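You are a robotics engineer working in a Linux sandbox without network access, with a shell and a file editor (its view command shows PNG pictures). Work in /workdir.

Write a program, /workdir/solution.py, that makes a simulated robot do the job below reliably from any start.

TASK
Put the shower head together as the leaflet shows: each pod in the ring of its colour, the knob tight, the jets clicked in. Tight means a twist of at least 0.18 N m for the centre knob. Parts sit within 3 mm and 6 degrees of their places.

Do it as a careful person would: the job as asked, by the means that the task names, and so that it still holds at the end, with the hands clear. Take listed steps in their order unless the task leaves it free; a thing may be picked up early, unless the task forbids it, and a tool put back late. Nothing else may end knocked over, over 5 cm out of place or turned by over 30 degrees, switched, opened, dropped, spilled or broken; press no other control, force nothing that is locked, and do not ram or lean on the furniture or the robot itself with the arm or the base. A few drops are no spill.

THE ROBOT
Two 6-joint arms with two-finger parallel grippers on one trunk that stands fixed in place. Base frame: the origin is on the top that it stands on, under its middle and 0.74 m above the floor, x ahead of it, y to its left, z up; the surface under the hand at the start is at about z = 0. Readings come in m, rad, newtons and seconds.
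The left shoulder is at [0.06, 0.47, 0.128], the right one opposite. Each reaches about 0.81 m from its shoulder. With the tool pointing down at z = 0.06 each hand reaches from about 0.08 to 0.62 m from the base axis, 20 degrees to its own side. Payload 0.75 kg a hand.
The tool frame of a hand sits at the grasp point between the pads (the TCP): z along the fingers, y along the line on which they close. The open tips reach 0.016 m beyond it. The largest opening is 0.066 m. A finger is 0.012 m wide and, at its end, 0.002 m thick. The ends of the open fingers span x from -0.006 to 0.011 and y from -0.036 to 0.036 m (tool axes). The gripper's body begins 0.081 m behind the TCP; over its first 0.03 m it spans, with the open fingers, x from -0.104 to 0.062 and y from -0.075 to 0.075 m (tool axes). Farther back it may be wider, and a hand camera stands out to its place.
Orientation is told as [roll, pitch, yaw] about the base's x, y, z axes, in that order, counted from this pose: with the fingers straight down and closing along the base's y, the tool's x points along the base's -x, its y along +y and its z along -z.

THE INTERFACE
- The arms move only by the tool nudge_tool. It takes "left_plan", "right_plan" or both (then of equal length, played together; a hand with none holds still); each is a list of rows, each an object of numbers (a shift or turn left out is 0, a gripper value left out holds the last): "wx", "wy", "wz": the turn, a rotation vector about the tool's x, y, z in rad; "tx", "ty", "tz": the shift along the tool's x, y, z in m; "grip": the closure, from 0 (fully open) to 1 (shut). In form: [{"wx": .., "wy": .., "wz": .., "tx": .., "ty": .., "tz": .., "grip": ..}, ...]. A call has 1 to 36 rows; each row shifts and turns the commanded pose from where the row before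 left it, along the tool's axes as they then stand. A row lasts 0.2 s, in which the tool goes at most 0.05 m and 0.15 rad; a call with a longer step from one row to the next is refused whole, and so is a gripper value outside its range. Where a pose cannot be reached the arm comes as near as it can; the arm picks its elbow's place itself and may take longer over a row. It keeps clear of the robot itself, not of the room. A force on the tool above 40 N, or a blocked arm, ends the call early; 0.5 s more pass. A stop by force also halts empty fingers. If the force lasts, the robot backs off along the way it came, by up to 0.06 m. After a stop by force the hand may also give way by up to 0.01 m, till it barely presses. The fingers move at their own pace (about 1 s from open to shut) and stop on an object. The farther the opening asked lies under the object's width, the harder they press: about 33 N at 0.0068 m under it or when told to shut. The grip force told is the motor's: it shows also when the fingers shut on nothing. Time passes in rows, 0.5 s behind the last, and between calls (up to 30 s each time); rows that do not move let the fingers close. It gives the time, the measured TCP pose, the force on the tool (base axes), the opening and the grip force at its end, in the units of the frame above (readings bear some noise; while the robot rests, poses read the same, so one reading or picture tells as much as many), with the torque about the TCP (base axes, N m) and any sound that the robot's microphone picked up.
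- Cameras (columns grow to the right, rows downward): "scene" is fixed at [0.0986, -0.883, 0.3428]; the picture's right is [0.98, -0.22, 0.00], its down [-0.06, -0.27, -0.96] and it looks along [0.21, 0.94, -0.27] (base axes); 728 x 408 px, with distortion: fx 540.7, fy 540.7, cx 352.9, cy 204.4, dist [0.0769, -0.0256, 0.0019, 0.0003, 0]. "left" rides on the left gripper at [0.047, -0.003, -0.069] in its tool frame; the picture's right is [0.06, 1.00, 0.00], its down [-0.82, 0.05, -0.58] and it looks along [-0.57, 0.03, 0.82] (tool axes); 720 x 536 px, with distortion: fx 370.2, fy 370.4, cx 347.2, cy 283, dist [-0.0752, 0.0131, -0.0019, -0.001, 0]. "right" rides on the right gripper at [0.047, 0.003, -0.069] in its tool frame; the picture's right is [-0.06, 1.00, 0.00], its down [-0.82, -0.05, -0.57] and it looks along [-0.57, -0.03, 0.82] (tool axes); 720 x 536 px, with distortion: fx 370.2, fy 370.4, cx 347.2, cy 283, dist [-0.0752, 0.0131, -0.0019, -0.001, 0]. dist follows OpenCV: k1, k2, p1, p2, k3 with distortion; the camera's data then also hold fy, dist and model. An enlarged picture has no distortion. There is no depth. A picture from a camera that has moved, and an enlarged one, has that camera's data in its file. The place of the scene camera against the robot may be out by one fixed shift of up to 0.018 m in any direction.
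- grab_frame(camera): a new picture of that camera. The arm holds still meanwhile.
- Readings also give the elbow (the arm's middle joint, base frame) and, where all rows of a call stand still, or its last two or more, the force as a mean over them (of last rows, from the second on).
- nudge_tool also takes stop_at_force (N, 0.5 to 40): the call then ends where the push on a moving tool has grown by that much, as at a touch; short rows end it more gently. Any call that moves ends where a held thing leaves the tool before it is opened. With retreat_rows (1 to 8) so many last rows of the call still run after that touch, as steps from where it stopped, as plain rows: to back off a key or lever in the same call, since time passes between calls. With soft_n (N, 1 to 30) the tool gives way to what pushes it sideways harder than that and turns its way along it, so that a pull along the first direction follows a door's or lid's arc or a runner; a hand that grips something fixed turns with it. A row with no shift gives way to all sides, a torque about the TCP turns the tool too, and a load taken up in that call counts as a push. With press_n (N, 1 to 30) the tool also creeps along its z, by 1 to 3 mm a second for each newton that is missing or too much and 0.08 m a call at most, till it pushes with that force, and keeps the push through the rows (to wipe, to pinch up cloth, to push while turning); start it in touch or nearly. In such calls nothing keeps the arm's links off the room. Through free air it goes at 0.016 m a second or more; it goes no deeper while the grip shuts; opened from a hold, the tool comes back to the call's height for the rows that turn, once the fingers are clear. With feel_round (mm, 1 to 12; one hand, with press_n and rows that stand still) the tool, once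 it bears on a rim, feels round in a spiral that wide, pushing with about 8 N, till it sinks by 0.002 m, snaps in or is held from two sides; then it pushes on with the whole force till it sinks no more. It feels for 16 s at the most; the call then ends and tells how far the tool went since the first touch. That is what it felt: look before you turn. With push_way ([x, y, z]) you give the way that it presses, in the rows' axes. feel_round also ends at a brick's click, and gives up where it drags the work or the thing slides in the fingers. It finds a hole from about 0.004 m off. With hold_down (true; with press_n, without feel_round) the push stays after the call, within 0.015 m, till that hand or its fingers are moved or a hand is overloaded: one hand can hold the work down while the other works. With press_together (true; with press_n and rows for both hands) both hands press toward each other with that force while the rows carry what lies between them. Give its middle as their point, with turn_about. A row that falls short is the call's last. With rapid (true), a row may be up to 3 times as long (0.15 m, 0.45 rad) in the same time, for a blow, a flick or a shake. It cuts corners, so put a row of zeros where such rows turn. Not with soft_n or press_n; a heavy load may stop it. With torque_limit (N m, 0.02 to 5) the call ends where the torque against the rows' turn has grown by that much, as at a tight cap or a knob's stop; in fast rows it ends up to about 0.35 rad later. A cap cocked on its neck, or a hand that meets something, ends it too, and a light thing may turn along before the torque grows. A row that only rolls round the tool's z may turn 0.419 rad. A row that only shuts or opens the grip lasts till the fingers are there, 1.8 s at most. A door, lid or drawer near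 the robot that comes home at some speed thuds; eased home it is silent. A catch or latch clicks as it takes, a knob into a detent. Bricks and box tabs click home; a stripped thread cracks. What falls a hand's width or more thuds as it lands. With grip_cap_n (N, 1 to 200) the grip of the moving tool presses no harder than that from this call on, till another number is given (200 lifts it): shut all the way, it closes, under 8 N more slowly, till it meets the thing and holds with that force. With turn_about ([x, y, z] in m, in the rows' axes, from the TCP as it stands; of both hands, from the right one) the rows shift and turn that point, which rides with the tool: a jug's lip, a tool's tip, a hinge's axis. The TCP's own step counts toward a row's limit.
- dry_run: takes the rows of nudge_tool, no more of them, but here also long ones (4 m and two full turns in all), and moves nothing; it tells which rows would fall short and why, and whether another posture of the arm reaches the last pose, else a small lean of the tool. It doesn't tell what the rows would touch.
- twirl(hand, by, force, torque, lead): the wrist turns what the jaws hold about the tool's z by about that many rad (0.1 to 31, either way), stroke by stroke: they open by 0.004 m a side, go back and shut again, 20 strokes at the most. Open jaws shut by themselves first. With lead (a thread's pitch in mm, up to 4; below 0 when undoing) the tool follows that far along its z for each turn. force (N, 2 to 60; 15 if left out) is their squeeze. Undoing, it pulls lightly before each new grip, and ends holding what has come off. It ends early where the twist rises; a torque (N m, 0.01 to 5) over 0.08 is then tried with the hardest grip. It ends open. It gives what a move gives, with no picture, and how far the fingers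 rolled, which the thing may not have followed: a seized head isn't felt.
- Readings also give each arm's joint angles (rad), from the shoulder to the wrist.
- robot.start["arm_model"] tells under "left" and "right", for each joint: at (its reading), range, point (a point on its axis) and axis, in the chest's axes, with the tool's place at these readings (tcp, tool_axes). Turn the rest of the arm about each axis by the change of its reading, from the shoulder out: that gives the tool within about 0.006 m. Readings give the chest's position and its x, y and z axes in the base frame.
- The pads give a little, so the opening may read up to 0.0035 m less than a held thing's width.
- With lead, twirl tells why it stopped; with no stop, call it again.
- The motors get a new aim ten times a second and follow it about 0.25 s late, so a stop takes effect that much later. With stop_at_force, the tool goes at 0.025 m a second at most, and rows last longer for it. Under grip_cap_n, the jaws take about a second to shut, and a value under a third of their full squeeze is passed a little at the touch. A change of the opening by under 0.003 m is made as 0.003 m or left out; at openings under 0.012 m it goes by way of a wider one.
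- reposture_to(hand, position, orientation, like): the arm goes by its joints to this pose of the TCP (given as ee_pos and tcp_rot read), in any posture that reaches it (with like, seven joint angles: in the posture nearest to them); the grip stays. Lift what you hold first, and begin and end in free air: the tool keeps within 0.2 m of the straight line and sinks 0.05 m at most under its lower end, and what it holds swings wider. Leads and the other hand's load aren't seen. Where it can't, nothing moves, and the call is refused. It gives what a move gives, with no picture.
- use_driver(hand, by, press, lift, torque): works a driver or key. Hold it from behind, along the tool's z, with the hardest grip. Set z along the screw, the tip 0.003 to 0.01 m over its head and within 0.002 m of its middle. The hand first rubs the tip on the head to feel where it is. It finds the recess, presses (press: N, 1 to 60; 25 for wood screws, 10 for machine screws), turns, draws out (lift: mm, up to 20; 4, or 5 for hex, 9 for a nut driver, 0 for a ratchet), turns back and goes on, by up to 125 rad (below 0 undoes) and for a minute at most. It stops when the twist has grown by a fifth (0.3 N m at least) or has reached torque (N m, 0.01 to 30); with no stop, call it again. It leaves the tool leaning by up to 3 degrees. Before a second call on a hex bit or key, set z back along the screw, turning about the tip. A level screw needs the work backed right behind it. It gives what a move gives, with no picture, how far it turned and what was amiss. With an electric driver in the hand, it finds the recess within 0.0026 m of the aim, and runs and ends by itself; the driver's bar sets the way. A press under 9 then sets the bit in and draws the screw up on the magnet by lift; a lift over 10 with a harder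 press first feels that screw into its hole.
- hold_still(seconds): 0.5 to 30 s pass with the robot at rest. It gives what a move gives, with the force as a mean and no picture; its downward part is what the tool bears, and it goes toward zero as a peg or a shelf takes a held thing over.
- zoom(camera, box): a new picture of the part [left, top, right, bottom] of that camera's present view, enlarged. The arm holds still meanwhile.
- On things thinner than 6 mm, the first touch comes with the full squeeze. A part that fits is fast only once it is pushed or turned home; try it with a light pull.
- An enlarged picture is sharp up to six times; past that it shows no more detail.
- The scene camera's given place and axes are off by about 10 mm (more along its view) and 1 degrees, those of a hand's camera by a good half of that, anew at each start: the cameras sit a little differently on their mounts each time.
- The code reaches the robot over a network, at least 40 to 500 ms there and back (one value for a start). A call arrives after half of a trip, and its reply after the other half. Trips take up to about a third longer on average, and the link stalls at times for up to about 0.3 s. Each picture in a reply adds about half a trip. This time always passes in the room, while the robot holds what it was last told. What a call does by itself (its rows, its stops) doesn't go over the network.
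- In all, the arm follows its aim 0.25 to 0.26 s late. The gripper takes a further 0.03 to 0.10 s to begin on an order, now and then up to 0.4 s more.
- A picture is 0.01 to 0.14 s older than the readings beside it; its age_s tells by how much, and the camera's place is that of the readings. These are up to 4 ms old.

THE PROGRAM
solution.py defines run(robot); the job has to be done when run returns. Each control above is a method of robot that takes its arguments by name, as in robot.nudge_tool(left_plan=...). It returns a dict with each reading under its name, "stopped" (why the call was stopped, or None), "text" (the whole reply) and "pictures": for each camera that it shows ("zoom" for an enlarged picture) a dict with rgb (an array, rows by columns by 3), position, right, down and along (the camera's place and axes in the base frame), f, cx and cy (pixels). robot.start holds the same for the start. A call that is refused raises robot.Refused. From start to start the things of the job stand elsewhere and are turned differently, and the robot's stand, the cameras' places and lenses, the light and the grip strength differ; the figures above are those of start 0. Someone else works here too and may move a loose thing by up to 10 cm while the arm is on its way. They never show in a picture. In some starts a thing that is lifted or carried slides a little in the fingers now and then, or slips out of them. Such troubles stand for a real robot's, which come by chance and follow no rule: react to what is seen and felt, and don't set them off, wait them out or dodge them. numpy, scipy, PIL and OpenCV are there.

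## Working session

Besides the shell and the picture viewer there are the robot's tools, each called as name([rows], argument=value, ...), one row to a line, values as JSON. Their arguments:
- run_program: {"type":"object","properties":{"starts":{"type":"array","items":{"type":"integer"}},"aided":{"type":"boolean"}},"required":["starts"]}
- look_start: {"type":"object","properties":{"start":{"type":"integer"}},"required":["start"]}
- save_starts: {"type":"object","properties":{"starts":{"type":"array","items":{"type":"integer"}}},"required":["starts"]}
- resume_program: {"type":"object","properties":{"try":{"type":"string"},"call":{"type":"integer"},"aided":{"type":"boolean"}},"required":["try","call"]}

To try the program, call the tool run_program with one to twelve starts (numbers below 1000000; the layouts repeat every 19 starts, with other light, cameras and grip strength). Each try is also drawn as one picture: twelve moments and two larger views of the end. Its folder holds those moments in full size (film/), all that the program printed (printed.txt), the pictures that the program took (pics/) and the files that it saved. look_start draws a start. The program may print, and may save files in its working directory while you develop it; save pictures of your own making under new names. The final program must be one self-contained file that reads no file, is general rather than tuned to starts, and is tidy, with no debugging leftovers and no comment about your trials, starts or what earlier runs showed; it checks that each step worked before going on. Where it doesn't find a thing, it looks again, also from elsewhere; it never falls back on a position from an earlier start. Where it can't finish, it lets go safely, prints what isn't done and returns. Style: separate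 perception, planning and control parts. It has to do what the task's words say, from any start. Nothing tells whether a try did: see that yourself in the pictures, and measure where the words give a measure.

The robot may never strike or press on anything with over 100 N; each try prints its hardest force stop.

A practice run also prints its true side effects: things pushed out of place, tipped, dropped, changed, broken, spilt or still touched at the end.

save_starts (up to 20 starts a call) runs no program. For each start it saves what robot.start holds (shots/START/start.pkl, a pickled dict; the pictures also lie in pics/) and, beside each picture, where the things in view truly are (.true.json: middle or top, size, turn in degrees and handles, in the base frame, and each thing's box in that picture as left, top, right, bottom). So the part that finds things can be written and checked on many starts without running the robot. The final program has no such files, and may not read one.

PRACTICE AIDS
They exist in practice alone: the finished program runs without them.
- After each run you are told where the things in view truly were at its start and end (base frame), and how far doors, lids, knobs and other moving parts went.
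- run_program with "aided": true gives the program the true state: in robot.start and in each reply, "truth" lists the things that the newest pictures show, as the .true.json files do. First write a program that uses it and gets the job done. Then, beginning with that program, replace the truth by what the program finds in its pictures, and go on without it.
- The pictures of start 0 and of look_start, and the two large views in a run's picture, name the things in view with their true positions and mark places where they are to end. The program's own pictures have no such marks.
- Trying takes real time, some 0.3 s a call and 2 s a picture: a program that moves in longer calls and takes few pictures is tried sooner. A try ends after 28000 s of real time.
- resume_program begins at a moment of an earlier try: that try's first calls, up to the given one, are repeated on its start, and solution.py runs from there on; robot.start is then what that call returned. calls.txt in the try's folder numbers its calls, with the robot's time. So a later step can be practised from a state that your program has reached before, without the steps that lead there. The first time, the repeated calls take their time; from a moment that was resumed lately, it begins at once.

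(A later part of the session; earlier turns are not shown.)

```bash
cd /workdir && cat src/a_geometry.py src/b_shapes.py src/c_sight.py
```

```text
"""Put the shower head together as its leaflet shows.

The file is laid out in layers: geometry, the parts' shapes, perception,
planning, control, and last the job itself.  Lengths are metres and angles
radians; a pose is a 4 x 4 matrix in the base frame.
"""
import copy
import re
from contextlib import suppress
from dataclasses import dataclass, field
from functools import cached_property
from itertools import permutations, product

import cv2
import numpy as np
from scipy import ndimage
from scipy.optimize import least_squares
from scipy.spatial.transform import Rotation

# =============================================================================
# Geometry
# =============================================================================

MM = 0.001
DEG = np.pi / 180
X_AXIS, Y_AXIS, UP = np.eye(3)
FINGERS_DOWN = np.diag([-1.0, 1.0, -1.0])


class Setback(Exception):
    """A step did not work out; it may be tried again."""


def turn(vector):
    """The rotation matrix of a rotation vector."""
    return cv2.Rodrigues(np.asarray(vector, float))[0]


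def turn_vector(axes):
    return Rotation.from_matrix(axes).as_rotvec()


def pose(position=(0, 0, 0), axes=np.eye(3)):
    result = np.eye(4)
    result[:3, :3], result[:3, 3] = axes, position
    return result


def inverse(frame):
    return pose(-frame[:3, :3].T @ frame[:3, 3], frame[:3, :3].T)


def carry(frame, points):
    """Points given in a frame, expressed in that frame's parent."""
    return np.asarray(points) @ frame[:3, :3].T + frame[:3, 3]


def shifted(frame, shift):
    return pose(frame[:3, 3] + shift, frame[:3, :3])


def unit(vectors):
    return vectors / (np.linalg.norm(vectors, axis=-1, keepdims=True) + 1e-12)


def wrap(angle, period=2 * np.pi):
    return (angle + period / 2) % period - period / 2


def heading(vector):
    return np.arctan2(vector[1], vector[0])


def tilt(frame):
    """The angle between a frame's z axis and the vertical."""
    return np.arccos(np.clip(frame[2, 2], -1, 1))


def apart(a, b):
    """The level distance between two points."""
    return np.hypot(a[0] - b[0], a[1] - b[1])


def axes_along(axis):
    """The least rotation that takes z to the given direction."""
    normal = np.cross(UP, axis)
    about = unit(normal) if np.linalg.norm(normal) > 1e-9 else X_AXIS
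    return turn(about * np.arctan2(np.linalg.norm(normal), axis[2]))


def tool_axes(yaw, lean=0.0):
    """Fingers down, the camera looking toward `yaw`, the tips swung that way by `lean`."""
    return turn(UP * yaw) @ turn(Y_AXIS * -lean) @ FINGERS_DOWN


def circle(radius, count, phase=0.0):
    """Points evenly spaced on a circle about the origin, as rows of x, y."""
    angles = (np.arange(count) + phase) * 2 * np.pi / count
    return radius * np.c_[np.cos(angles), np.sin(angles)]


class Linkage:
    """One arm's kinematics.  Joints: waist, shoulder, elbow, twist, pitch, roll.

    Shoulder and elbow are counted between the lines that join the joints' axes.
    """

    LOW = np.array([-2.9, -1.5, 0.22, -1.35, 0.3, -2.9])
    HIGH = np.array([2.9, 1.38, 2.84, 1.35, 2.15, 2.9])

    def __init__(self, model, chest):
        points = np.array(model["point"])
        self.shoulder = points[1] + chest
        self.upper = np.linalg.norm(points[3] - points[1])
        self.fore = np.linalg.norm(points[5] - points[3])
        self.hand = np.linalg.norm(model["tcp"] - points[5])

    def forward(self, joints):
        waist = turn(UP * joints[0])
        upper = waist @ turn(Y_AXIS * joints[1])
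        fore = upper @ turn(Y_AXIS * joints[2])
        tool = fore @ turn(UP * joints[3]) @ turn(Y_AXIS * joints[4]) @ turn(UP * joints[5])
        reach = upper[:, 2] * self.upper + fore[:, 2] * self.fore + tool[:, 2] * self.hand
        return pose(self.shoulder + reach, tool)

    def joints(self, tool):
        """The joint angles of a tool pose; out of reach, the elbow comes out straight."""
        wrist = tool[:3, 3] - tool[:3, 2] * self.hand - self.shoulder
        cosine = (wrist @ wrist - self.upper**2 - self.fore**2) / (2 * self.upper * self.fore)
        elbow = np.arccos(np.clip(cosine, -1, 1))
        slope = np.arctan2(np.hypot(wrist[0], wrist[1]), wrist[2])
        shoulder = slope - np.arctan2(self.fore * np.sin(elbow), self.upper + self.fore * np.cos(elbow))
        waist = heading(wrist)
        rest = (turn(UP * waist) @ turn(Y_AXIS * (shoulder + elbow))).T @ tool[:3, :3]
        return np.array([waist, shoulder, elbow, heading(rest[:, 2]), np.arccos(np.clip(rest[2, 2], -1, 1)),
                         np.arctan2(rest[2, 1], -rest[2, 0])])

    def line(self, start, goal):
        """Joint angles along the straight line from one pose to another."""
        shift, swing = goal[:3, 3] - start[:3, 3], turn_vector(goal[:3, :3] @ start[:3, :3].T)
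        return [self.joints(pose(start[:3, 3] + shift * share, turn(swing * share) @ start[:3, :3]))
                for share in np.linspace(0, 1, int(np.linalg.norm(shift) / (7.9 * MM)) + 2)]

    def levers(self, joints, point):
        """How far a point of the tool sinks for each radian of each joint."""
        here, *moved = (carry(self.forward(joints + step), point)[2] for step in np.vstack([np.zeros(6), 1e-4 * np.eye(6)]))
        return (here - np.array(moved)) / 1e-4

    def allows(self, joints):
        return bool(np.all((joints > self.LOW) & (joints < self.HIGH)))

    def bearing(self, point):
        """The direction from the shoulder to a point."""
        return heading(np.asarray(point) - self.shoulder)




# =============================================================================
# The parts' shapes (in millimetres; z is the axis, and points up when fitted)
# =============================================================================

@dataclass
class Edges:
    """Points on a thing's edges, each with the direction of its edge."""

    points: np.ndarray
    tangents: np.ndarray

    def __add__(self, other):
        return Edges(np.vstack([self.points, other.points]), np.vstack([self.tangents, other.tangents]))

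    def __getitem__(self, chosen):
        return Edges(self.points[chosen], self.tangents[chosen])

    def __len__(self):
        return len(self.points)

    def carried(self, frame):
        return Edges(carry(frame, self.points), self.tangents @ frame[:3, :3].T)


NO_EDGES = Edges(np.zeros((0, 3)), np.zeros((0, 3)))


def round_edges(radius, height, count, centres=((0, 0),)):
    """Level circles about each of the centres."""
    rim = circle(1.0, count, 0.5)
    points = (np.asarray(centres)[:, None] + radius * rim).reshape(-1, 2)
    tangents = np.tile(np.c_[-rim[:, 1], rim[:, 0], np.zeros(count)], (len(centres), 1))
    return Edges(np.c_[points, np.full(len(points), height)] * MM, tangents)


def straight_edges(corners, step=0.7):
    """The lines from each corner to the next."""
    edges = NO_EDGES
    for start, end in zip(np.array(corners[:-1], float), np.array(corners[1:], float)):
        count = max(int(np.linalg.norm(end - start) / step), 1)
        points = start + np.outer((np.arange(count) + 0.5) / count, end - start)
        edges += Edges(points * MM, np.tile(unit(end - start), (count, 1)))
    return edges


def notch_edges(inner, outer, half_width, height):
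    return straight_edges([(outer, -half_width, height), (inner, -half_width, height),
                           (inner, half_width, height), (outer, half_width, height)], 0.3)


class Shape:
    """A turned body, given by its profile of (radius, height), with marks on it.

    The marks repeat after `period` about the axis; the key, on the +x side, is there once.
    Where vanes stand out from the profile, `bulk` is a profile that takes them in.
    `grip` is the radius at which it is held, and the height from above and from below.
    """

    CELL = 0.1 * MM
    SURROUND = 30 * MM
    RAY_STEPS = np.geomspace(0.5 * MM, 0.11, 40)

    def __init__(self, profile, marks=NO_EDGES, period=0.0, key=NO_EDGES, unseen=(), bulk=None, grip=()):
        self.profile = np.array(profile, float) * MM
        self.radius, self.height = self.profile.max(axis=0)
        self.middle = UP * self.height / 2
        self.marks, self.period, self.key = marks, period, key
        self.step = self.radius / 12
        self.rims = sum((round_edges(r, z, int(2 * np.pi * r * MM / self.step) + 8)
                         for r, z in profile if r > 0 and (r, z) not in unseen), NO_EDGES)
        self.walls = np.array([(r, z) for (r, low), (r_next, high) in zip(self.profile, self.profile[1:])
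                               if r == r_next and high > low
                               for z in np.arange(low + self.step / 2, high, self.step)])
        section = np.zeros((round(self.height / self.CELL) + 3, round(self.radius / self.CELL) + 3), np.uint8)
        cv2.fillPoly(section, [np.round(self.profile / self.CELL + (0, 1)).astype(np.int32)], 1)
        self.section = cv2.erode(section, np.ones((3, 3), np.uint8)) > 0
        self.bulk, self.grip = np.array(bulk or profile, float) * MM, np.array(grip) * MM
        self.girth = self.bulk[:, 0].max()
        solid = np.zeros((int((self.height + 2 * self.SURROUND) / self.CELL), int((self.girth + self.SURROUND) / self.CELL)), np.uint8)
        cv2.fillPoly(solid, [np.round((self.bulk + (0, self.SURROUND)) / self.CELL).astype(np.int32)], 1)
        self.distances = (ndimage.distance_transform_edt(1 - solid) - ndimage.distance_transform_edt(solid)) * self.CELL

    def distance(self, points):
        """From the surface, negative within; it is not told beyond SURROUND."""
        rows = np.clip((points[..., 2] + self.SURROUND) / self.CELL, 0, len(self.distances) - 1)
        columns = np.minimum(np.hypot(points[..., 0], points[..., 1]) / self.CELL, self.distances.shape[1] - 1)
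        return self.distances[rows.astype(int), columns.astype(int)]

    def contains(self, points):
        rows = np.clip(np.round(points[..., 2] / self.CELL + 1), 0, len(self.section) - 1)
        columns = np.minimum(np.round(np.hypot(points[..., 0], points[..., 1]) / self.CELL), self.section.shape[1] - 1)
        return self.section[rows.astype(int), columns.astype(int)]

    def hides(self, points, eye):
        """Which points this body hides from the eye, all in its own frame."""
        rays = unit(eye - points)
        return self.contains(points[:, None] + rays[:, None] * self.RAY_STEPS[:, None]).any(axis=1)

    def outline(self, eye):
        """The rims, and the lines along which the eye grazes the walls."""
        edges = self.rims
        radii, heights = self.walls[self.walls[:, 0] < np.hypot(eye[0], eye[1])].T
        for side in (-1, 1):
            angles = heading(eye) + side * np.arccos(radii / np.hypot(eye[0], eye[1]))
            edges += Edges(np.c_[radii * np.cos(angles), radii * np.sin(angles), heights], np.tile(UP, (len(radii), 1)))
        return edges


def spray_plate_marks():
    holes = circle(JET_CIRCLE / MM, 4, 0.5)
    dots = np.vstack([circle(radius, count, 0.5) for radius, count in ((19, 16), (27, 20), (36, 28), (46, 36))])
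    clear = np.linalg.norm(dots[:, None] - np.vstack([holes, (49, 0)]), axis=2).min(axis=1) > 8.7
    return round_edges(1.0, 4.2, 6, dots[clear]) + round_edges(4.3, 4, 16, holes)


def rotor_marks():
    vane = straight_edges([(14, -1, 11), (23, -1, 11), (23, 1, 11), (14, 1, 11)], 1.5)
    return sum((vane.carried(pose(axes=turn(UP * k * np.pi / 6))) for k in range(12)), NO_EDGES)


def ring_marks():
    small, *large = np.roll(circle(RING_CIRCLE / MM, 4), 2, axis=0)
    return (round_edges(7.3, 11, 24, [small]) + round_edges(9.8, 11.3, 24, [small])
            + round_edges(11.35, 11, 32, large) + round_edges(13.8, 11.4, 32, large))


def rib_edges():
    return straight_edges([(43.3, -2, 22), (43.3, -2, 43), (43.3, 2, 43), (43.3, 2, 22)], 1.0)


RING_CIRCLE = 29 * MM
JET_CIRCLE = 34 * MM

POD = Shape([(0, 0), (10, 0), (11, 1), (11, 15), (10, 16), (0, 16)],
            round_edges(1.2, 16, 8, np.vstack([(0, 0), circle(4, 6), circle(7.6, 12)])), np.pi / 3, grip=(11, 13, 3.5))
LIMITER = Shape([(0, 0), (6, 0), (7, 1), (7, 15), (6, 16), (0, 16)], round_edges(1, 16, 8, circle(3.7, 6)), np.pi / 3,
                grip=(7, 13, 3.5))
JET = Shape([(0, 0), (3, 0), (4, 1), (4, 4), (6.5, 4), (6.5, 13.5), (5, 15), (0, 15)], round_edges(1.3, 15.2, 20),
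            grip=(6.5, 11.5, 6))
KNOB = Shape([(0, 0), (14.5, 0), (14.5, 15), (12.5, 17), (0, 17)], grip=(14.5, 9, 7))
ROTOR = Shape([(11.4, 0), (14, 0), (14, 10.5), (13.5, 11), (11.4, 11), (10.3, 10), (10.3, 1)], rotor_marks(), np.pi / 6,
              unseen=[(14, 0), (14, 10.5)], bulk=[(10.3, 0), (23, 0), (23, 11), (10.3, 11)], grip=(23, 7.5, 3.5))
CHANNEL_PLATE = Shape([(6.3, 0), (47.1, 0), (47.1, 4), (10, 4), (10, 15.5), (9.5, 16), (6.4, 16), (5.25, 15), (5.25, 1.2)],
                      round_edges(2.6, 4.2, 20, circle(34, 12, 0.5)), np.pi / 6, notch_edges(42.3, 47, 2.7, 4),
                      grip=(10, 12, 12))
SPRAY_PLATE = Shape([(6.3, 0), (51.9, 0), (51.9, 4), (12, 4), (12, 13.5), (11.5, 14), (6.4, 14), (5.2, 13), (5.2, 1.1)],
                    spray_plate_marks(), np.pi / 2, notch_edges(42.5, 52, 2.7, 4), grip=(12, 11, 11))
BOWL = Shape([(0, 0), (52, 0), (52, 38.5), (51.5, 39), (49, 39), (48, 38), (48, 22), (45, 22), (45, 6), (5, 6),
              (5, 51), (4, 52), (3, 52), (3, 63), (2, 64), (0, 64)],
             ring_marks(), 2 * np.pi, rib_edges(), unseen=[(52, 0), (51.5, 39), (4, 52), (3, 52)])


# =============================================================================
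# Perception: pictures
# =============================================================================

class Calibration:
    """How an arm truly stands against its readings: joint offsets, then the camera's shift and turn."""

    SPREAD = np.r_[np.full(6, 2 * DEG), np.full(3, 6 * MM), np.full(3, 0.5 * DEG)]

    def __init__(self, linkage, mount):
        self.linkage, self.given_mount = linkage, mount
        self.errors = np.zeros(12)

    @property
    def offsets(self):
        return self.errors[:6]

    @property
    def mount(self):
        return pose(self.given_mount[:3, 3] + self.errors[6:9], turn(self.errors[9:]) @ self.given_mount[:3, :3])

    def tool(self, joints):
        return self.linkage.forward(joints + self.offsets)

    def camera(self, joints):
        return self.tool(joints) @ self.mount


def given_camera(picture):
    axes = np.array([picture["right"], picture["down"], picture["along"]]).T
    return pose(picture["position"], Rotation.from_matrix(axes).as_matrix())


def finger_corners(gap):
    """The corners of each finger in the tool frame."""
    one = np.array([(x, gap / 2 + y, z) for z, xs, ys in ((0.016, (-0.0023, 0.0083), (0, 0.0015)),
                                                         (-0.06, (-0.025, 0.0265), (0.005, 0.030)))
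                    for x in xs for y in ys])
    return one, one * (1, -1, 1)


class View:
    """An enlarged picture of a hand camera, with the arm's joint readings."""
< truncated lines 354-362 >
...al, self.centre = picture["f"], np.array([picture["cx"], picture["cy"]])
        tones = cv2.transform(np.log(picture["rgb"].astype(np.float32) + 20), self.TONES)
        self.tones = cv2.GaussianBlur(tones, (0, 0), 1.0)
        self.layers = {}
        self.update()
        self.open = np.ones(tones.shape[:2], np.uint8)
        for corners in finger_corners(gap):
            self.blot_out(carry(self.tool, corners))
        self.open = cv2.erode(self.open, np.ones((3, 3), np.uint8), iterations=int(self.focal / 120), borderValue=1)
        self.open[[0, -1]] = self.open[:, [0, -1]] = 0

    def update(self):
        """Take up the calibration as it now stands."""
        self.tool = self.calibration.tool(self.joints)
        self.camera = self.tool @ self.calibration.mount
        self.eye = self.camera[:3, 3]

    def blot_out(self, points):
        """Leave out what lies within the outline of these points."""
        if ((points - self.eye) @ self.camera[:3, 2]).min() > 0:
            cv2.fillConvexPoly(self.open, cv2.convexHull(self.project(points).astype(np.int32)), 0)

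    def cropped(self, point, radius):
        """The part of the picture round a point."""
        reach = int(radius * self.scale(point))
        corner = np.clip(self.project(point).astype(int) - reach, 0, np.array(self.open.shape[::-1]) - 8)
        window = np.s_[corner[1]:corner[1] + 2 * reach, corner[0]:corner[0] + 2 * reach]
        part = copy.copy(self)
        vars(part).pop("edge_pixels", None)
        part.centre, part.layers = self.centre - corner, {}
        part.tones, part.open = self.tones[window].copy(), np.pad(self.open[window][1:-1, 1:-1], 1)
        return part

    def project(self, points):
        local = (points - self.eye) @ self.camera[:3, :3]
        return self.focal * local[..., :2] / np.maximum(local[..., 2:], MM) + self.centre

    def rays(self, pixels):
        flat = (pixels - self.centre) / self.focal
        return unit(np.concatenate([flat, np.ones_like(flat[..., :1])], axis=-1) @ self.camera[:3, :3].T)

    def on_level(self, pixels, height):
        rays = self.rays(pixels)
        return self.eye + rays * (height - self.eye[2]) / np.minimum(rays[..., 2:], -1e-3)

    def scale(self, point):
        """Pixels to the metre at a point."""
        return self.focal / max((point - self.eye) @ self.camera[:3, 2], MM)

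    def at(self, image, pixels):
        columns, rows = np.clip(np.round(pixels), 0, np.array(image.shape[1::-1]) - 1).astype(int).T
        return image[rows.T, columns.T]

    def shows(self, points):
        return self.at(self.open, self.project(points)) > 0

    def trace(self, edges):
        """Where edges fall in the picture, and their normals there."""
        pixels = self.project(edges.points)
        along = unit(self.project(edges.points + edges.tangents * 0.1 * MM) - pixels)
        return pixels, along[:, ::-1] * (1, -1)

    def clearness(self, slope):
        """How surely a slope of tone is an edge, from 0 to 1."""
        return slope**2 / (slope**2 + self.FAINT**2)

    def direction(self, normals):
        return np.round(np.arctan2(normals[:, 1], normals[:, 0]) / np.pi * self.DIRECTIONS).astype(int) % self.DIRECTIONS

    @cached_property
    def edge_pixels(self):
        """The pixels on edges, as rows, columns, directions across the edge, and clearness."""
        across, down = (cv2.Sobel(self.tones, cv2.CV_32F, *order, scale=1 / 8) for order in ((1, 0), (0, 1)))
        a, b = (across**2 - down**2).sum(axis=2), 2 * (across * down).sum(axis=2)
        slope, angle = np.hypot(a, b) ** 0.5, np.arctan2(b, a) / 2
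        rows, columns = np.indices(slope.shape, np.float32)
        sides = [cv2.remap(slope, columns + k * np.cos(angle), rows + k * np.sin(angle), cv2.INTER_LINEAR) for k in (-1, 1)]
        rows, columns = np.nonzero((slope >= np.maximum(*sides)) & (slope > self.FAINT / 2) & (self.open > 0))
        return rows, columns, angle[rows, columns], self.clearness(slope[rows, columns])

    def edge_layers(self, cell):
        """For each direction, a map of the picture's edges in cells of so many pixels."""
        if cell not in self.layers:
            rows, columns, angles, strength = self.edge_pixels
            layers = np.zeros((self.DIRECTIONS, *(np.array(self.open.shape) // cell + 1)), np.float32)
            for k, layer in enumerate(layers):
                aligned = np.exp(-(wrap(angles - k * np.pi / self.DIRECTIONS, np.pi) / (16 * DEG)) ** 2)
                np.maximum.at(layer, (rows // cell, columns // cell), strength * aligned)
                layer[:] = np.minimum(2 * cv2.GaussianBlur(layer, (0, 0), 0.8), 1)
                layer -= cv2.blur(layer, (11, 11)) / 2
            self.layers[cell] = layers
        return self.layers[cell]

    def votes(self, edges, cell, reach):
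        """How well the edges match when shifted by up to `reach` cells each way."""
        layers = self.edge_layers(cell)
        pixels, normals = self.trace(edges)
        total = np.zeros((2 * reach + 1, 2 * reach + 1), np.float32)
        for k, (column, row) in zip(self.direction(normals), ((pixels + 0.5) // cell - reach).astype(int)):
            window = layers[k, max(row, 0):max(row + len(total), 0), max(column, 0):max(column + len(total), 0)]
            top, left = max(-row, 0), max(-column, 0)
            total[top:top + window.shape[0], left:left + window.shape[1]] += window
        return total

    def nearest_edges(self, pixels, normals, spread):
        """For each pixel, the way along its normal to the likeliest edge, and that edge's worth."""
        reach = int(2.5 * spread) + 3
        steps = np.arange(-reach, reach + 1)
        line = pixels[:, None] + normals[:, None] * steps[:, None]
        aside = 1.2 * normals[:, None, ::-1] * (1, -1)
        left, middle, right = (cv2.remap(self.tones, (line + k * aside).astype(np.float32), None, cv2.INTER_LINEAR,
                                         borderMode=cv2.BORDER_REPLICATE) for k in (-1, 0, 1))
        profile = (left + middle + right) / 3
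        slope = np.linalg.norm(profile[:, 2:] - profile[:, :-2], axis=2) / 2
        crosswise = np.linalg.norm(left - right, axis=2)[:, 2:-2] / 2.4
        before, peak, after = slope[:, :-2], slope[:, 1:-1], slope[:, 2:]
        ways = steps[2:-2] + np.clip((after - before) / (2 * (2 * peak - before - after) + 1e-9), -0.5, 0.5)
        worth = (peak >= np.maximum(before, after)) * self.clearness(np.maximum(peak - 1.5 * crosswise, 0))
        worth *= np.exp(-(ways / spread) ** 2 / 2)
        best = np.arange(len(pixels)), worth.argmax(axis=1)
        return ways[best], worth[best]


# =============================================================================
# Perception: fitting a shape to pictures
# =============================================================================

OUTLINE, MARKS, KEY = ("outline",), ("marks",), ("key",)
ALL_EDGES = OUTLINE + MARKS + KEY


@dataclass
class Body:
    """A shape at a pose."""

    shape: Shape
    frame: np.ndarray
    score: float = 0.0

    @property
    def middle(self):
        return carry(self.frame, self.shape.middle)

    @property
    def axis(self):
        return self.frame[:3, 2]

    def moved(self, change):
        """Shifted by change[:3] and turned about its middle by change[3:]."""
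        axes = turn(change[3:]) @ self.frame[:3, :3]
        return body_at(self.shape, self.middle + change[:3], axes)

    def hides(self, points, eye):
        back = inverse(self.frame)
        return self.shape.hides(carry(back, points), carry(back, eye))

    def spun(self, angle):
        return Body(self.shape, self.frame @ pose(axes=turn(UP * angle)))

    def edges(self, view, kinds, covers=()):
        """The edges of these kinds, in the shape's frame, that the view should show."""
        eye = carry(inverse(self.frame), view.eye)
        edges = sum((self.shape.outline(eye) if kind == "outline" else getattr(self.shape, kind) for kind in kinds), NO_EDGES)
        points = carry(self.frame, edges.points)
        seen = view.shows(points) & ~self.shape.hides(edges.points, eye)
        for cover in covers:
            seen &= ~cover.hides(points, view.eye)
        return edges[seen]


def body_at(shape, middle, axes=np.eye(3)):
    return Body(shape, pose(middle - axes @ shape.middle, axes))


@dataclass
class Matches:
    """Points of a shape, each paired with an edge line in one view."""

    view: View
    points: np.ndarray
    pixels: np.ndarray
    normals: np.ndarray
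    worth: np.ndarray

    def misses(self, frame):
        """The weighted distances from the lines, in metres at the body."""
        gaps = ((self.view.project(carry(frame, self.points)) - self.pixels) * self.normals).sum(axis=1)
        return gaps * np.sqrt(self.worth) / self.view.scale(frame[:3, 3])


def match(body, view, spread, kinds=ALL_EDGES, covers=()):
    edges = body.edges(view, kinds, covers)
    pixels, normals = view.trace(edges.carried(body.frame))
    ways, worth = np.zeros((2, len(edges)))
    if len(edges):
        ways, worth = view.nearest_edges(pixels, normals, max(spread * view.scale(body.middle), 0.8))
    return Matches(view, edges.points, pixels + ways[:, None] * normals, normals, worth)


def edge_worth(body, views, kinds=ALL_EDGES, covers=()):
    """How well the views bear out each of a body's edge points, from 0 to 1."""
    return np.concatenate([match(body, view, 0.3 * MM, kinds, covers).worth for view in views])


def agreement(body, views, kinds=ALL_EDGES, covers=()):
    worth = edge_worth(body, views, kinds, covers)
    return worth.sum() / (len(worth) + 10)


def refine(body, views, spreads, kinds=ALL_EDGES, covers=(), tilting=True):
    """Draw a body onto the edges near it, looking as far as `spreads` says (mm) in each round."""
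    units = np.r_[np.ones(3), np.full(3, 1 / body.shape.radius)]
    free = np.array([True, True, True, tilting, tilting, True])
    for spread in spreads:
        matches = [match(body, view, spread * MM, kinds, covers) for view in views]

        def misses(change):
            frame = body.moved(change * units).frame
            return np.concatenate([found.misses(frame) for found in matches])

        now = misses(np.zeros(6))
        slopes = np.array([(misses(step * 1e-5) - now) / 1e-5 for step in np.eye(6)[free]])
        change = np.zeros(6)
        change[free] = -np.linalg.solve(slopes @ slopes.T + 0.02 * np.eye(free.sum()), slopes @ now)
        moved = body.moved(np.clip(change, -5 * spread * MM, 5 * spread * MM) * units)
        if kinds == OUTLINE:
            moved = body_at(body.shape, moved.middle, turn(np.cross(body.axis, moved.axis)) @ body.frame[:3, :3])
        body = moved
    return body


def best_shifts(bodies, views, shifts, cell, kinds=OUTLINE, covers=()):
    """Each body (they share one middle) moved by the shift that matches best; the best of them first."""
    middle = bodies[0].middle
    sizes = [max(int(round(cell * view.scale(middle))), 1) for view in views]
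    moves = [np.round((view.project(middle + shifts) - view.project(middle)) / size).astype(int)
             for view, size in zip(views, sizes)]
    results = []
    for body in bodies:
        total, count = np.zeros(len(shifts)), 10
        for view, size, cells in zip(views, sizes, moves):
            edges = body.edges(view, kinds, covers).carried(body.frame)
            reach = min(np.abs(cells).max(), 150)
            total += view.at(view.votes(edges, size, reach), cells + reach)
            count += len(edges)
        results.append(Body(body.shape, shifted(body.frame, shifts[total.argmax()]), total.max() / count))
    return sorted(results, key=lambda body: -body.score)


def spun_to_marks(body, views, covers=()):
    """The body turned about its axis to where its marks match best."""
    shape = body.shape
    if not shape.period:
        return body
    cell = shape.step / 6
    spins = np.arange(-shape.period / 2, shape.period / 2, cell / np.hypot(*shape.marks.points[:, :2].T).max())
    total = np.zeros(len(spins))
    for view in views:
        size = max(int(round(cell * view.scale(body.middle))), 1)
        layers = view.edge_layers(size)
        for k, spin in enumerate(spins):
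            pixels, normals = view.trace(shape.marks.carried(body.spun(spin).frame))
            columns, rows = np.clip((pixels + 0.5) // size, 0, np.array(layers.shape[:0:-1]) - 1).astype(int).T
            total[k] += layers[view.direction(normals), rows, columns].sum()
    return body.spun(spins[total.argmax()])


def spun_to_key(body, views):
    """Of the turns that keep the marks in place, the one where the key shows."""
    if not len(body.shape.key):
        return body
    choices = [body.spun(spin) for spin in np.arange(0, 2 * np.pi - 0.01, body.shape.period)]
    return max(choices, key=lambda choice: edge_worth(choice, views, KEY).sum())


def finish_fit(body, views, covers=(), tilting=True, key_known=False):
    """From a rough pose to a fine one: the outline first, then the marks and the key."""
    coarse = max(body.shape.radius / MM / 17, 1.0)
    body = refine(body, views, coarse * np.array([1, 0.7, 0.7, 0.5, 0.3, 0.3]), OUTLINE, covers, tilting)
    body = refine(spun_to_marks(body, views), views, (0.6, 0.5, 0.3, 0.3), OUTLINE + MARKS, covers, tilting)
    body = refine(body if key_known else spun_to_key(body, views), views, (0.2, 0.2), ALL_EDGES, covers, tilting)
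    body.score = agreement(body, views, ALL_EDGES, covers)
    return body


def shift_grid(reach, step, heights=(0.0,)):
    level = np.arange(-round(reach / step), round(reach / step) + 1) * step
    return np.stack(np.meshgrid(level, level, heights), axis=-1).reshape(-1, 3)


def attitudes(tilts):
    """Axes spread evenly round the vertical at each of these tilts (degrees)."""
    return [axes_along(np.r_[way, np.cos(slant * DEG)]) for slant in tilts
            for way in circle(np.sin(slant * DEG), max(int(14 * np.sin(slant * DEG) + 2), 1) if slant % 180 else 1)]


def fit_anyhow(shape, views, near, reach, tilts, covers=()):
    """The best fit of a shape within reach of a point, lying at any of these tilts."""
    cell = max(shape.radius / 20, 0.6 * MM)
    shifts = shift_grid(reach, cell, np.arange(-0.012, 0.0121, cell))
    guesses = best_shifts([body_at(shape, near, axes) for axes in attitudes(tilts)], views, shifts, cell, covers=covers)
    fits = [finish_fit(guess, views, covers) for guess in guesses[:4]]
    best = max(fits, key=lambda body: evidence(body, views, covers))
    if 180 in tilts:
        flipped = finish_fit(best.moved(np.r_[0, 0, 0, best.frame[:3, 0] * np.pi]), views, covers)
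        best = max(best, flipped, key=lambda body: evidence(body, views, covers))
    return best


def evidence(body, views, covers=()):
    """Edges that are there speak for a pose, and those that are missing against it."""
    return (edge_worth(body, views, ALL_EDGES, covers) - 0.3).sum()
```

```bash
cd /workdir && cat src/d_calib.py src/e_search.py src/f_scene.py
```

```text
# =============================================================================
# Perception: calibrating the arms on the plates and the bowl
# =============================================================================

BOARD_TOP = 12 * MM


class Sighting:
    """A plate or the bowl as one view has it, however far that view's own pose may be out."""

    def __init__(self, shape, view, near, doubt):
        ray = unit(near - view.eye)
        shifts = shift_grid(doubt, 1.5 * MM) @ axes_along(ray).T
        guesses = [best_shifts([body_at(shape, near + ray * depth, axes) for axes in attitudes((0, 12))], [view], shifts, 1.5 * MM)[0]
                   for depth in np.arange(-0.03, 0.031, 0.006)]
        fits = [finish_fit(guess, [view]) for guess in sorted(guesses, key=lambda body: -body.score)[:4]]
        self.view, self.shape, self.body = view, shape, max(fits, key=lambda body: body.score)
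        self.matches = match(self.body, view, 0.25 * MM)

    def agrees(self, other):
        return (apart(self.body.middle, other.body.middle) < 0.035
                and self.body.frame[:3, 0] @ other.body.frame[:3, 0] > np.cos(14 * DEG))

    def misses(self, frame):
        """How far the edges lie from the thing at this pose; their root sum of squares is the mean in mm."""
        return self.matches.misses(frame) / MM / np.sqrt(self.matches.worth.sum())


def in_accord(sightings):
    """The largest group of sightings that show a thing clearly and in much the same pose."""
    clear = [sighting for sighting in sightings if sighting.body.score > 0.5]
    return max(([other for other in clear if other.agrees(sighting)] for sighting in clear), key=len, default=[])


def adjust(sightings):
    """Fit the arms' errors and the things' poses to sightings; the bowl stands level on the board.

    Returns the things by their shapes, and each sighting's misfit.
    """
    calibrations = list(dict.fromkeys(sighting.view.calibration for sighting in sightings))
    guesses = {sighting.shape: sighting.body for sighting in reversed(sightings)}

    def apply(values):
        for k, calibration in enumerate(calibrations):
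            calibration.errors = values[12 * k:12 * k + 12]
        for sighting in sightings:
            sighting.view.update()
        changes = values[12 * len(calibrations):].reshape(-1, 6)
        return {shape: body.moved(change) for (shape, body), change in zip(guesses.items(), changes)}

    def misses(values):
        things = apply(values)
        doubts = [0.01 * calibration.errors / Calibration.SPREAD for calibration in calibrations]
        if BOWL in things:
            doubts.append(0.01 * np.r_[things[BOWL].axis[:2] / (0.1 * DEG), (things[BOWL].frame[2, 3] - BOARD_TOP) / MM])
        return np.concatenate([sighting.misses(things[sighting.shape].frame) for sighting in sightings] + doubts)

    start = np.concatenate([calibration.errors for calibration in calibrations] + [np.zeros(6 * len(guesses))])
    things = apply(least_squares(misses, start, x_scale=0.01, max_nfev=30).x)
    return things, np.array([np.linalg.norm(sighting.misses(things[sighting.shape].frame)) * MM for sighting in sightings])


# =============================================================================
# Perception: telling the parts apart, and searching the table for them
# =============================================================================

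WORK_AREA = np.array([(0.10, -0.54), (0.56, 0.40)])
ANY_TILT = (0, 30, 60, 90, 120, 150, 180)


@dataclass(frozen=True)
class Kind:
    """A sort of part.

    `hue` is its redness and yellowness; `shade` is 1 for white and -1 for black.
    Shiny parts are better told by their `rim`, a radius and a height.
    """

    name: str
    shape: Shape
    hue: tuple
    hue_range: float
    shade: int = 0
    tilts: tuple = ANY_TILT
    rim: tuple = ()

    def hue_likeness(self, tones):
        return np.exp(-(np.linalg.norm(tones[..., 1:] - self.hue, axis=-1) / self.hue_range) ** 4)

    def likeness(self, tones, background):
        """How much tones look like this kind, standing out from their background."""
        difference = tones - background
        likeness = self.hue_likeness(tones) * np.minimum(np.linalg.norm(difference, axis=-1) / 0.25, 1)
        return likeness * np.clip(1 + (self.shade * difference[..., 0] - 0.05) / 0.15 * abs(self.shade), 0, 1)


GREY = (0.04, 0.03)
BODY = Kind("shower head body", BOWL, GREY, 0.2, tilts=(0,), rim=(50 * MM, 39 * MM))
FLOW_LIMITER = Kind("flow limiter", LIMITER, (-0.42, 0.2), 0.27)
MINERAL_POD = Kind("white pod", POD, GREY, 0.17, shade=1)
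CARBON_POD = Kind("black pod", POD, GREY, 0.17, shade=-1)
CLAY_POD = Kind("brown pod", POD, (0.52, 0.46), 0.24)
CHANNEL = Kind("channel plate", CHANNEL_PLATE, (-0.5, -0.62), 0.4, tilts=(0, 12))
MASSAGE_ROTOR = Kind("rotor", ROTOR, (0.56, 0.8), 0.32, tilts=(0, 15, 30))
SPRAY = Kind("spray plate", SPRAY_PLATE, GREY, 0.17, shade=1, tilts=(0, 12))
CENTRE_KNOB = Kind("centre knob", KNOB, GREY, 0.2, tilts=(0, 30, 60, 90), rim=(13.5 * MM, 16 * MM))
JET_NOZZLE = Kind("jet", JET, (-0.68, -0.25), 0.33)


def background_of(view, radius):
    """The tones that the picture would have without things of this radius."""
    height, width = view.open.shape
    shrink = max(radius * view.focal / view.eye[2] / 3, 1)
    small = cv2.resize(view.tones, None, fx=1 / shrink, fy=1 / shrink, interpolation=cv2.INTER_AREA)
    hidden = cv2.resize(view.open, small.shape[1::-1], interpolation=cv2.INTER_NEAREST) == 0
    small[hidden] = np.median(small[~hidden], axis=0)
    offset = np.array([-3, 1.5, 1.5], np.float32)
    coded = cv2.medianBlur(np.clip((small + offset) * 80, 0, 255).astype(np.uint8), 19)
    return cv2.resize(coded.astype(np.float32) / 80 - offset, (width, height))


def patch_map(kind, views, points, free):
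    """Over a grid of points, how far the views show a patch of this kind's colour and size."""
    size = kind.shape.girth / (points[0, 1, 0] - points[0, 0, 0])
    total, weight = np.zeros((2, *free.shape))
    for view in views:
        pixels = view.project(points).astype(np.float32)
        seen = cv2.remap(view.open, pixels, None, cv2.INTER_NEAREST) * free * -view.rays(pixels)[..., 2] ** 3
        likeness = kind.likeness(view.tones, background_of(view, kind.shape.girth)).astype(np.float32)
        likeness = cv2.remap(likeness, pixels, None, cv2.INTER_LINEAR) * seen
        total += ndimage.gaussian_filter(likeness, 0.5 * size) - ndimage.gaussian_filter(likeness, 1.5 * size)
        weight += ndimage.gaussian_filter(seen, 0.5 * size)
    return total / (weight + 0.5)


def circle_votes(view, radius, height, points):
    """Over a grid of points, how much of a level circle about each the view shows."""
    rows, columns, angles, strength = view.edge_pixels
    pixels = np.c_[columns, rows].astype(float)
    places = view.on_level(pixels, height)[:, :2]
    along = view.on_level(pixels + np.c_[-np.sin(angles), np.cos(angles)], height)[:, :2] - places
    cell = points[0, 1, 0] - points[0, 0, 0]
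    lengths = np.tile(np.minimum(np.linalg.norm(along, axis=1), cell) * strength, 2)
    inward = np.vstack([unit(along), -unit(along)])[:, ::-1] * (1, -1)
    centres = (np.vstack([places, places]) + radius * inward - points[0, 0, :2]) / cell + 0.5
    sectors = np.zeros((8, *points.shape[:2]))
    within = ((centres > 0) & (centres < points.shape[1::-1])).all(axis=1)
    sector = (np.arctan2(*inward[within].T) // (np.pi / 4)).astype(int) % 8
    np.add.at(sectors, (sector, *centres[within, ::-1].astype(int).T), lengths[within])
    blur = 0.1 * radius / cell
    return np.minimum(ndimage.gaussian_filter(sectors, (0, blur, blur)) * 8 * blur**2 / radius, 1).mean(axis=0)


def rim_map(kind, views, points, free):
    """Over a grid of points, how far the views show this kind's rim, standing on the table or the board."""
    radius, height = kind.rim
    total, weight = np.zeros((2, *free.shape))
    for view in views:
        votes = np.maximum(*(circle_votes(view, radius, height + floor, points) for floor in (0, BOARD_TOP)))
        total += ndimage.maximum_filter(votes**3, 5)
        weight += view.shows(points)
    return ndimage.gaussian_filter(total / (ndimage.gaussian_filter(weight, 8) + 1), 1) * free * 2


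def likely_places(kind, views, count, taken=lambda points: False):
    """Where on the table the views suggest a thing of this kind, the likeliest first."""
    cell = min(kind.shape.girth / (8 if kind.rim else 4), 4 * MM)
    xs, ys = (np.arange(low, high, cell) for low, high in WORK_AREA.T)
    points = np.stack(np.meshgrid(xs, ys, [kind.shape.height / 2 + BOARD_TOP * 0.7]), axis=-1)[:, :, 0]
    free = ~np.broadcast_to(taken(points), points.shape[:2])
    places = []
    for make_map in [rim_map] * bool(kind.rim) + [patch_map] * (kind is not BODY):
        score = make_map(kind, views, points, free)
        peaks = (score == ndimage.maximum_filter(score, int(2 * kind.shape.girth / cell) + 1)) & (score > 0.05)
        best = points[peaks][np.argsort(-score[peaks])[:count]]
        places += [place for place in best if all(apart(place, other) > kind.shape.girth for other in places)]
    return places


def colour_match(kind, body, views):
    """How much the picture within a fitted body looks like this kind, from 0 to 1."""
    shape = body.shape
    inside = carry(body.frame, np.vstack([np.c_[circle(radius * 0.85, 8), np.full(8, height)] for radius, height in shape.walls[::2]]))
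    around = body.middle + np.c_[circle(shape.radius * 2.2, 16), np.zeros(16)]
    shares = []
    for view in views:
        if view.shows(inside).any() and view.shows(around).any():
            tones = view.at(view.tones, view.project(inside[view.shows(inside)]))
            background = np.median(view.at(view.tones, view.project(around[view.shows(around)])), axis=0)
            shares.append(kind.likeness(tones, background).mean())
    return np.mean(shares) if shares else 0.0


def conviction(kind, body, views):
    return body.score * np.sqrt(colour_match(kind, body, views))


def rough_fit(kind, views, place, reach):
    """A fit near a place, from the three views that show it largest; scored by edges and colour."""
    showing = sorted((view for view in views if view.shows(place[None])[0]), key=lambda view: -view.scale(place))
    near = [view.cropped(place, 1.5 * kind.shape.radius + kind.shape.girth + reach) for view in showing[:3]]
    if not near:
        return body_at(kind.shape, place)
    body = fit_anyhow(kind.shape, near, place, reach, kind.tilts)
    body.score = conviction(kind, body, near)
    return body


def take_stock(wanted, views):
    """For each kind, rough fits at its likely places, the most convincing first.  `wanted` tells how many there are."""
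    stock, settled = {}, []

    def taken(points):
        return np.any([np.zeros(points.shape[:2], bool)] + [np.linalg.norm(points[..., :2] - body.middle[:2], axis=-1)
                                                           < body.shape.girth + 3 * MM for body in settled], axis=0)

    for kind in sorted(wanted, key=lambda kind: (kind.hue == GREY and kind is not SPRAY, -kind.shade)):
        places = likely_places(kind, views, wanted[kind] + (3 if kind.hue == GREY else 1), taken)
        fits = [rough_fit(kind, views, place, max(0.5 * kind.shape.girth, 10 * MM)) for place in places]
        stock[kind] = sorted((body for body in fits if body.score > 0.1), key=lambda body: -body.score)
        settled += [body for body in stock[kind][:wanted[kind]] if body.score > 0.4]
    return stock


def ring_centres(bowl, views):
    """Where each pod belongs in the bowl's frame: the small ring is the limiter's, the others go by colour."""
    small, *large = np.roll(circle(RING_CIRCLE, 4), 2, axis=0)
    tones = []
    for centre in large:
        crest = carry(bowl.frame, np.c_[centre + circle(12.8 * MM, 24), np.full(24, 12 * MM)])
        tones.append(np.median(np.vstack([view.at(view.tones, view.project(crest))[view.shows(crest) & ~bowl.hides(crest, view.eye)]
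                                          for view in views]), axis=0))
    white, black, brown = max(permutations(range(3)), key=lambda k: tones[k[0]][0] - tones[k[1]][0] + 2 * tones[k[2]][1:].sum())
    return {FLOW_LIMITER: small, MINERAL_POD: large[white], CARBON_POD: large[black], CLAY_POD: large[brown]}


def fit_in_hand(held, view):
    """Where a held part truly sits, in the tool frame; it may have slid, or swung about the line between the pads."""
    closing, pinch = view.tool[:3, 1], carry(view.tool, (0, 0, 14 * MM))
    fits = []
    for swing, reach in [(0, 1.6), (0, 3.2), *product((0, -8, 8, -16, 16, -28, 28, -45, 45), (7,))]:
        swung = Body(held.shape, pose(pinch, turn(closing * swing * DEG)) @ pose(-pinch) @ view.tool @ held.frame)
        shifts = shift_grid(reach * MM, 0.2 * MM)[:, [0, 2, 1]] @ view.tool[:3, :3].T
        fits.append(finish_fit(best_shifts([swung], [view], shifts, 0.25 * MM)[0], [view], key_known=True))
    between_pads = [body for body in fits if abs((body.middle - pinch) @ closing) < MM] or fits
    expected = carry(view.tool, held.middle)
    best = max(between_pads, key=lambda body: evidence(body, [view]) * max(1 - np.linalg.norm(body.middle - expected) / (25 * MM), 0.84))
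    return Body(held.shape, inverse(view.tool) @ best.frame, best.score)


def refit(body, views, covers):
    """A level body that may have been nudged a little."""
    spun = [body.spun(spin) for spin in np.arange(-6, 6.1, 1) * DEG]
    guesses = best_shifts(spun, views, shift_grid(7 * MM, 0.4 * MM), 0.4 * MM, ALL_EDGES, covers)[:3]
    fits = [refine(guess, views, (0.5, 0.4, 0.3, 0.2), ALL_EDGES, covers, tilting=False) for guess in guesses]
    best = max(fits, key=lambda fit: evidence(fit, views, covers))
    return Body(body.shape, best.frame, agreement(best, views, ALL_EDGES, covers))


# =============================================================================
# Planning: the room that the hands have
# =============================================================================

class Box:
    """A block between two corners (mm), turned by `yaw` (degrees) about the bowl's axis."""

    def __init__(self, low, high, yaw=0):
        self.half = np.subtract(high, low) * MM / 2
        self.frame = pose(axes=turn(UP * yaw * DEG)) @ pose(np.add(high, low) * MM / 2)

    def beyond(self, points):
        return np.abs(carry(inverse(self.frame), points)) - self.half

    def distance(self, points):
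        beyond = self.beyond(points)
        return np.linalg.norm(np.maximum(beyond, 0), axis=-1) + np.minimum(beyond.max(axis=-1), 0)

    def corners(self):
        return carry(self.frame, np.array(list(product((-1, 1), repeat=3))) * self.half)


BOARD = Box((-190, -330, -12), (80, 330, 0))
RACK = Box((-153, -295, 0), (-127, -120, 6))
HANDLE_AND_CRADLE = [Box((-176, -14, 0), (-50, 14, 32)), Box((-137, -27, 0), (-113, 27, 18)),
                     *(Box((52, -10, 0), (68, 10, 18), yaw) for yaw in (-135, -60, 60, 135))]
BEYOND_THE_BOARD = Box((-400, 410, -50), (400, 900, 85))
ROBOT_COLUMNS = [((0.0, 0.0), 0.05), ((0.03, 0.47), 0.12), ((0.03, -0.47), 0.12)]


def prism_points(section, half_width, step=15 * MM):
    """Points round a prism along y, of a section given as (x, z) in mm."""
    rim = straight_edges([(x, 0, z) for x, z in section + section[:1]], step / MM).points
    rim = np.vstack([rim, [(x * MM, 0, z * MM) for x, z in section]])
    return np.vstack([rim + Y_AXIS * y for y in np.linspace(-half_width, half_width, int(2 * half_width / step) + 1)])


GRIPPER_BODY = np.vstack([
    prism_points([(33, -68), (50, -59), (61, -75), (66, -120), (45, -200), (-45, -200),
                  (-108, -140), (-108, -103), (-90, -79)], 30 * MM, 20 * MM),
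    prism_points([(34, -77), (34, -115), (-34, -115), (-34, -77)], 79 * MM, 25 * MM)])


def hand_points(gap):
    """Points on the hand's surface in the tool frame, close together toward the fingertips."""
    blends = np.array([((1 - u) * (1 - v), (1 - u) * v, u * (1 - v), u * v)
                       for u in np.linspace(0, 1, 5) for v in (0, 0.5, 1) if u in (0, 1) or v != 0.5])
    fingers = [blends @ (corners[:4] + (corners[4:] - corners[:4]) * share)
               for corners in finger_corners(gap) for share in np.linspace(0, 1, 18) ** 1.4]
    return np.vstack(fingers + [GRIPPER_BODY])


def surface_points(body):
    """Points on a body's rims, in the frame that its pose is given in."""
    rings = [np.c_[circle(radius, 20), np.full(20, height)] for radius, height in body.shape.bulk]
    return carry(body.frame, np.vstack(rings))


@dataclass
class Scene:
    """The bowl, which tells where the board and all that is fixed on it stand, and the parts.

    All of them may be out by `doubt`.
    """

    bowl: Body
    parts: list = field(default_factory=list)
    doubt: float = 0.0

    def local(self, points):
        return carry(inverse(self.bowl.frame), points)

    def having(self, *bodies):
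        return Scene(self.bowl, self.parts + list(bodies), self.doubt)

    def without(self, body):
        return Scene(self.bowl, [part for part in self.parts if part is not body], self.doubt)

    def clearance(self, points):
        """How far points keep from everything solid; it is not told beyond Shape.SURROUND."""
        room = min(Shape.SURROUND, *((np.hypot(*(points[:, :2] - centre).T) - radius).min() for centre, radius in ROBOT_COLUMNS))
        points = points[points[:, 2] < 0.11 + self.doubt]
        if not len(points):
            return room
        local = self.local(points)
        gaps = [local[:, 2].min() + BOARD_TOP] + [box.distance(local).min() for box in (BOARD, RACK, *HANDLE_AND_CRADLE)]
        low, high = points.min(axis=0), points.max(axis=0)
        for body in (self.bowl, *self.parts):
            if np.linalg.norm(np.clip(body.middle, low, high) - body.middle) < 1.3 * body.shape.girth + Shape.SURROUND:
                gaps.append(body.shape.distance(carry(inverse(body.frame), points)).min())
        return min(room, min(gaps) - self.doubt)

    def trespass(self, points):
        """How deep points go where the leaflet leans behind the board, or other things may lie beside it."""
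        local = self.local(points)
        leaflet = (local[:, 0] - 0.095 - 0.26 * local[:, 2]).max()
        return max(0.0, max(leaflet, -BEYOND_THE_BOARD.distance(local).min()) + self.doubt)

    def floor(self, point):
        """The point on the board or the table under a point."""
        local = self.local(point) * (1, 1, 0)
        return carry(self.bowl.frame, local - UP * BOARD_TOP * (BOARD.distance(local) > 0))

    def rise_from_bowl(self, body):
        """How far a body has to go straight up to be free of the bowl and its post."""
        if apart(body.middle, self.bowl.middle) > BOWL.girth:
            return 0.0
        top = BOWL.height if apart(body.middle, self.bowl.middle) < body.shape.girth + 8 * MM else 39 * MM
        return top + 8 * MM - self.local(surface_points(body))[:, 2].min()

    def let_fall(self, body):
        """A body moved straight down till it meets something."""
        while self.clearance(surface_points(body)) > 0:
            body = Body(body.shape, shifted(body.frame, -UP * 2 * MM))
        return body

    def could_bear(self, body, tolerance):
        """Whether a body rests on something, neither afloat nor sunk in."""
        return abs(self.clearance(surface_points(body))) < tolerance

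    def room_at(self, spot):
        """How wide a circle round a spot on the floor is level and free."""
        local = self.local(spot) * (1, 1, 0)
        gaps = [abs(BOARD.beyond(local)[:2].max())] + [box.distance(local) for box in (RACK, *HANDLE_AND_CRADLE)]
        gaps += [apart(body.middle, spot) - body.shape.girth for body in (self.bowl, *self.parts)]
        return min(gaps + [apart(centre, spot) - radius - 0.03 for centre, radius in ROBOT_COLUMNS])

    def in_plain_view(self, point, eye):
        return self.clearance(point + unit(eye - point) * np.arange(0.025, 0.1, 0.004)[:, None]) + self.doubt > 0

    def hidden_share(self, body, eye):
        """How much of a body the bowl and the parts hide from the eye."""
        points = surface_points(body)
        return np.any([cover.hides(points, eye) for cover in (self.bowl, *self.parts)], axis=0).mean()

    def blot_out(self, view):
        """Take all that is here, with the handle and the cradle, out of what a view is searched for."""
        for box in HANDLE_AND_CRADLE:
            view.blot_out(carry(self.bowl.frame, box.corners()))
        for body in (self.bowl, *self.parts):
            view.blot_out(surface_points(body))
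```

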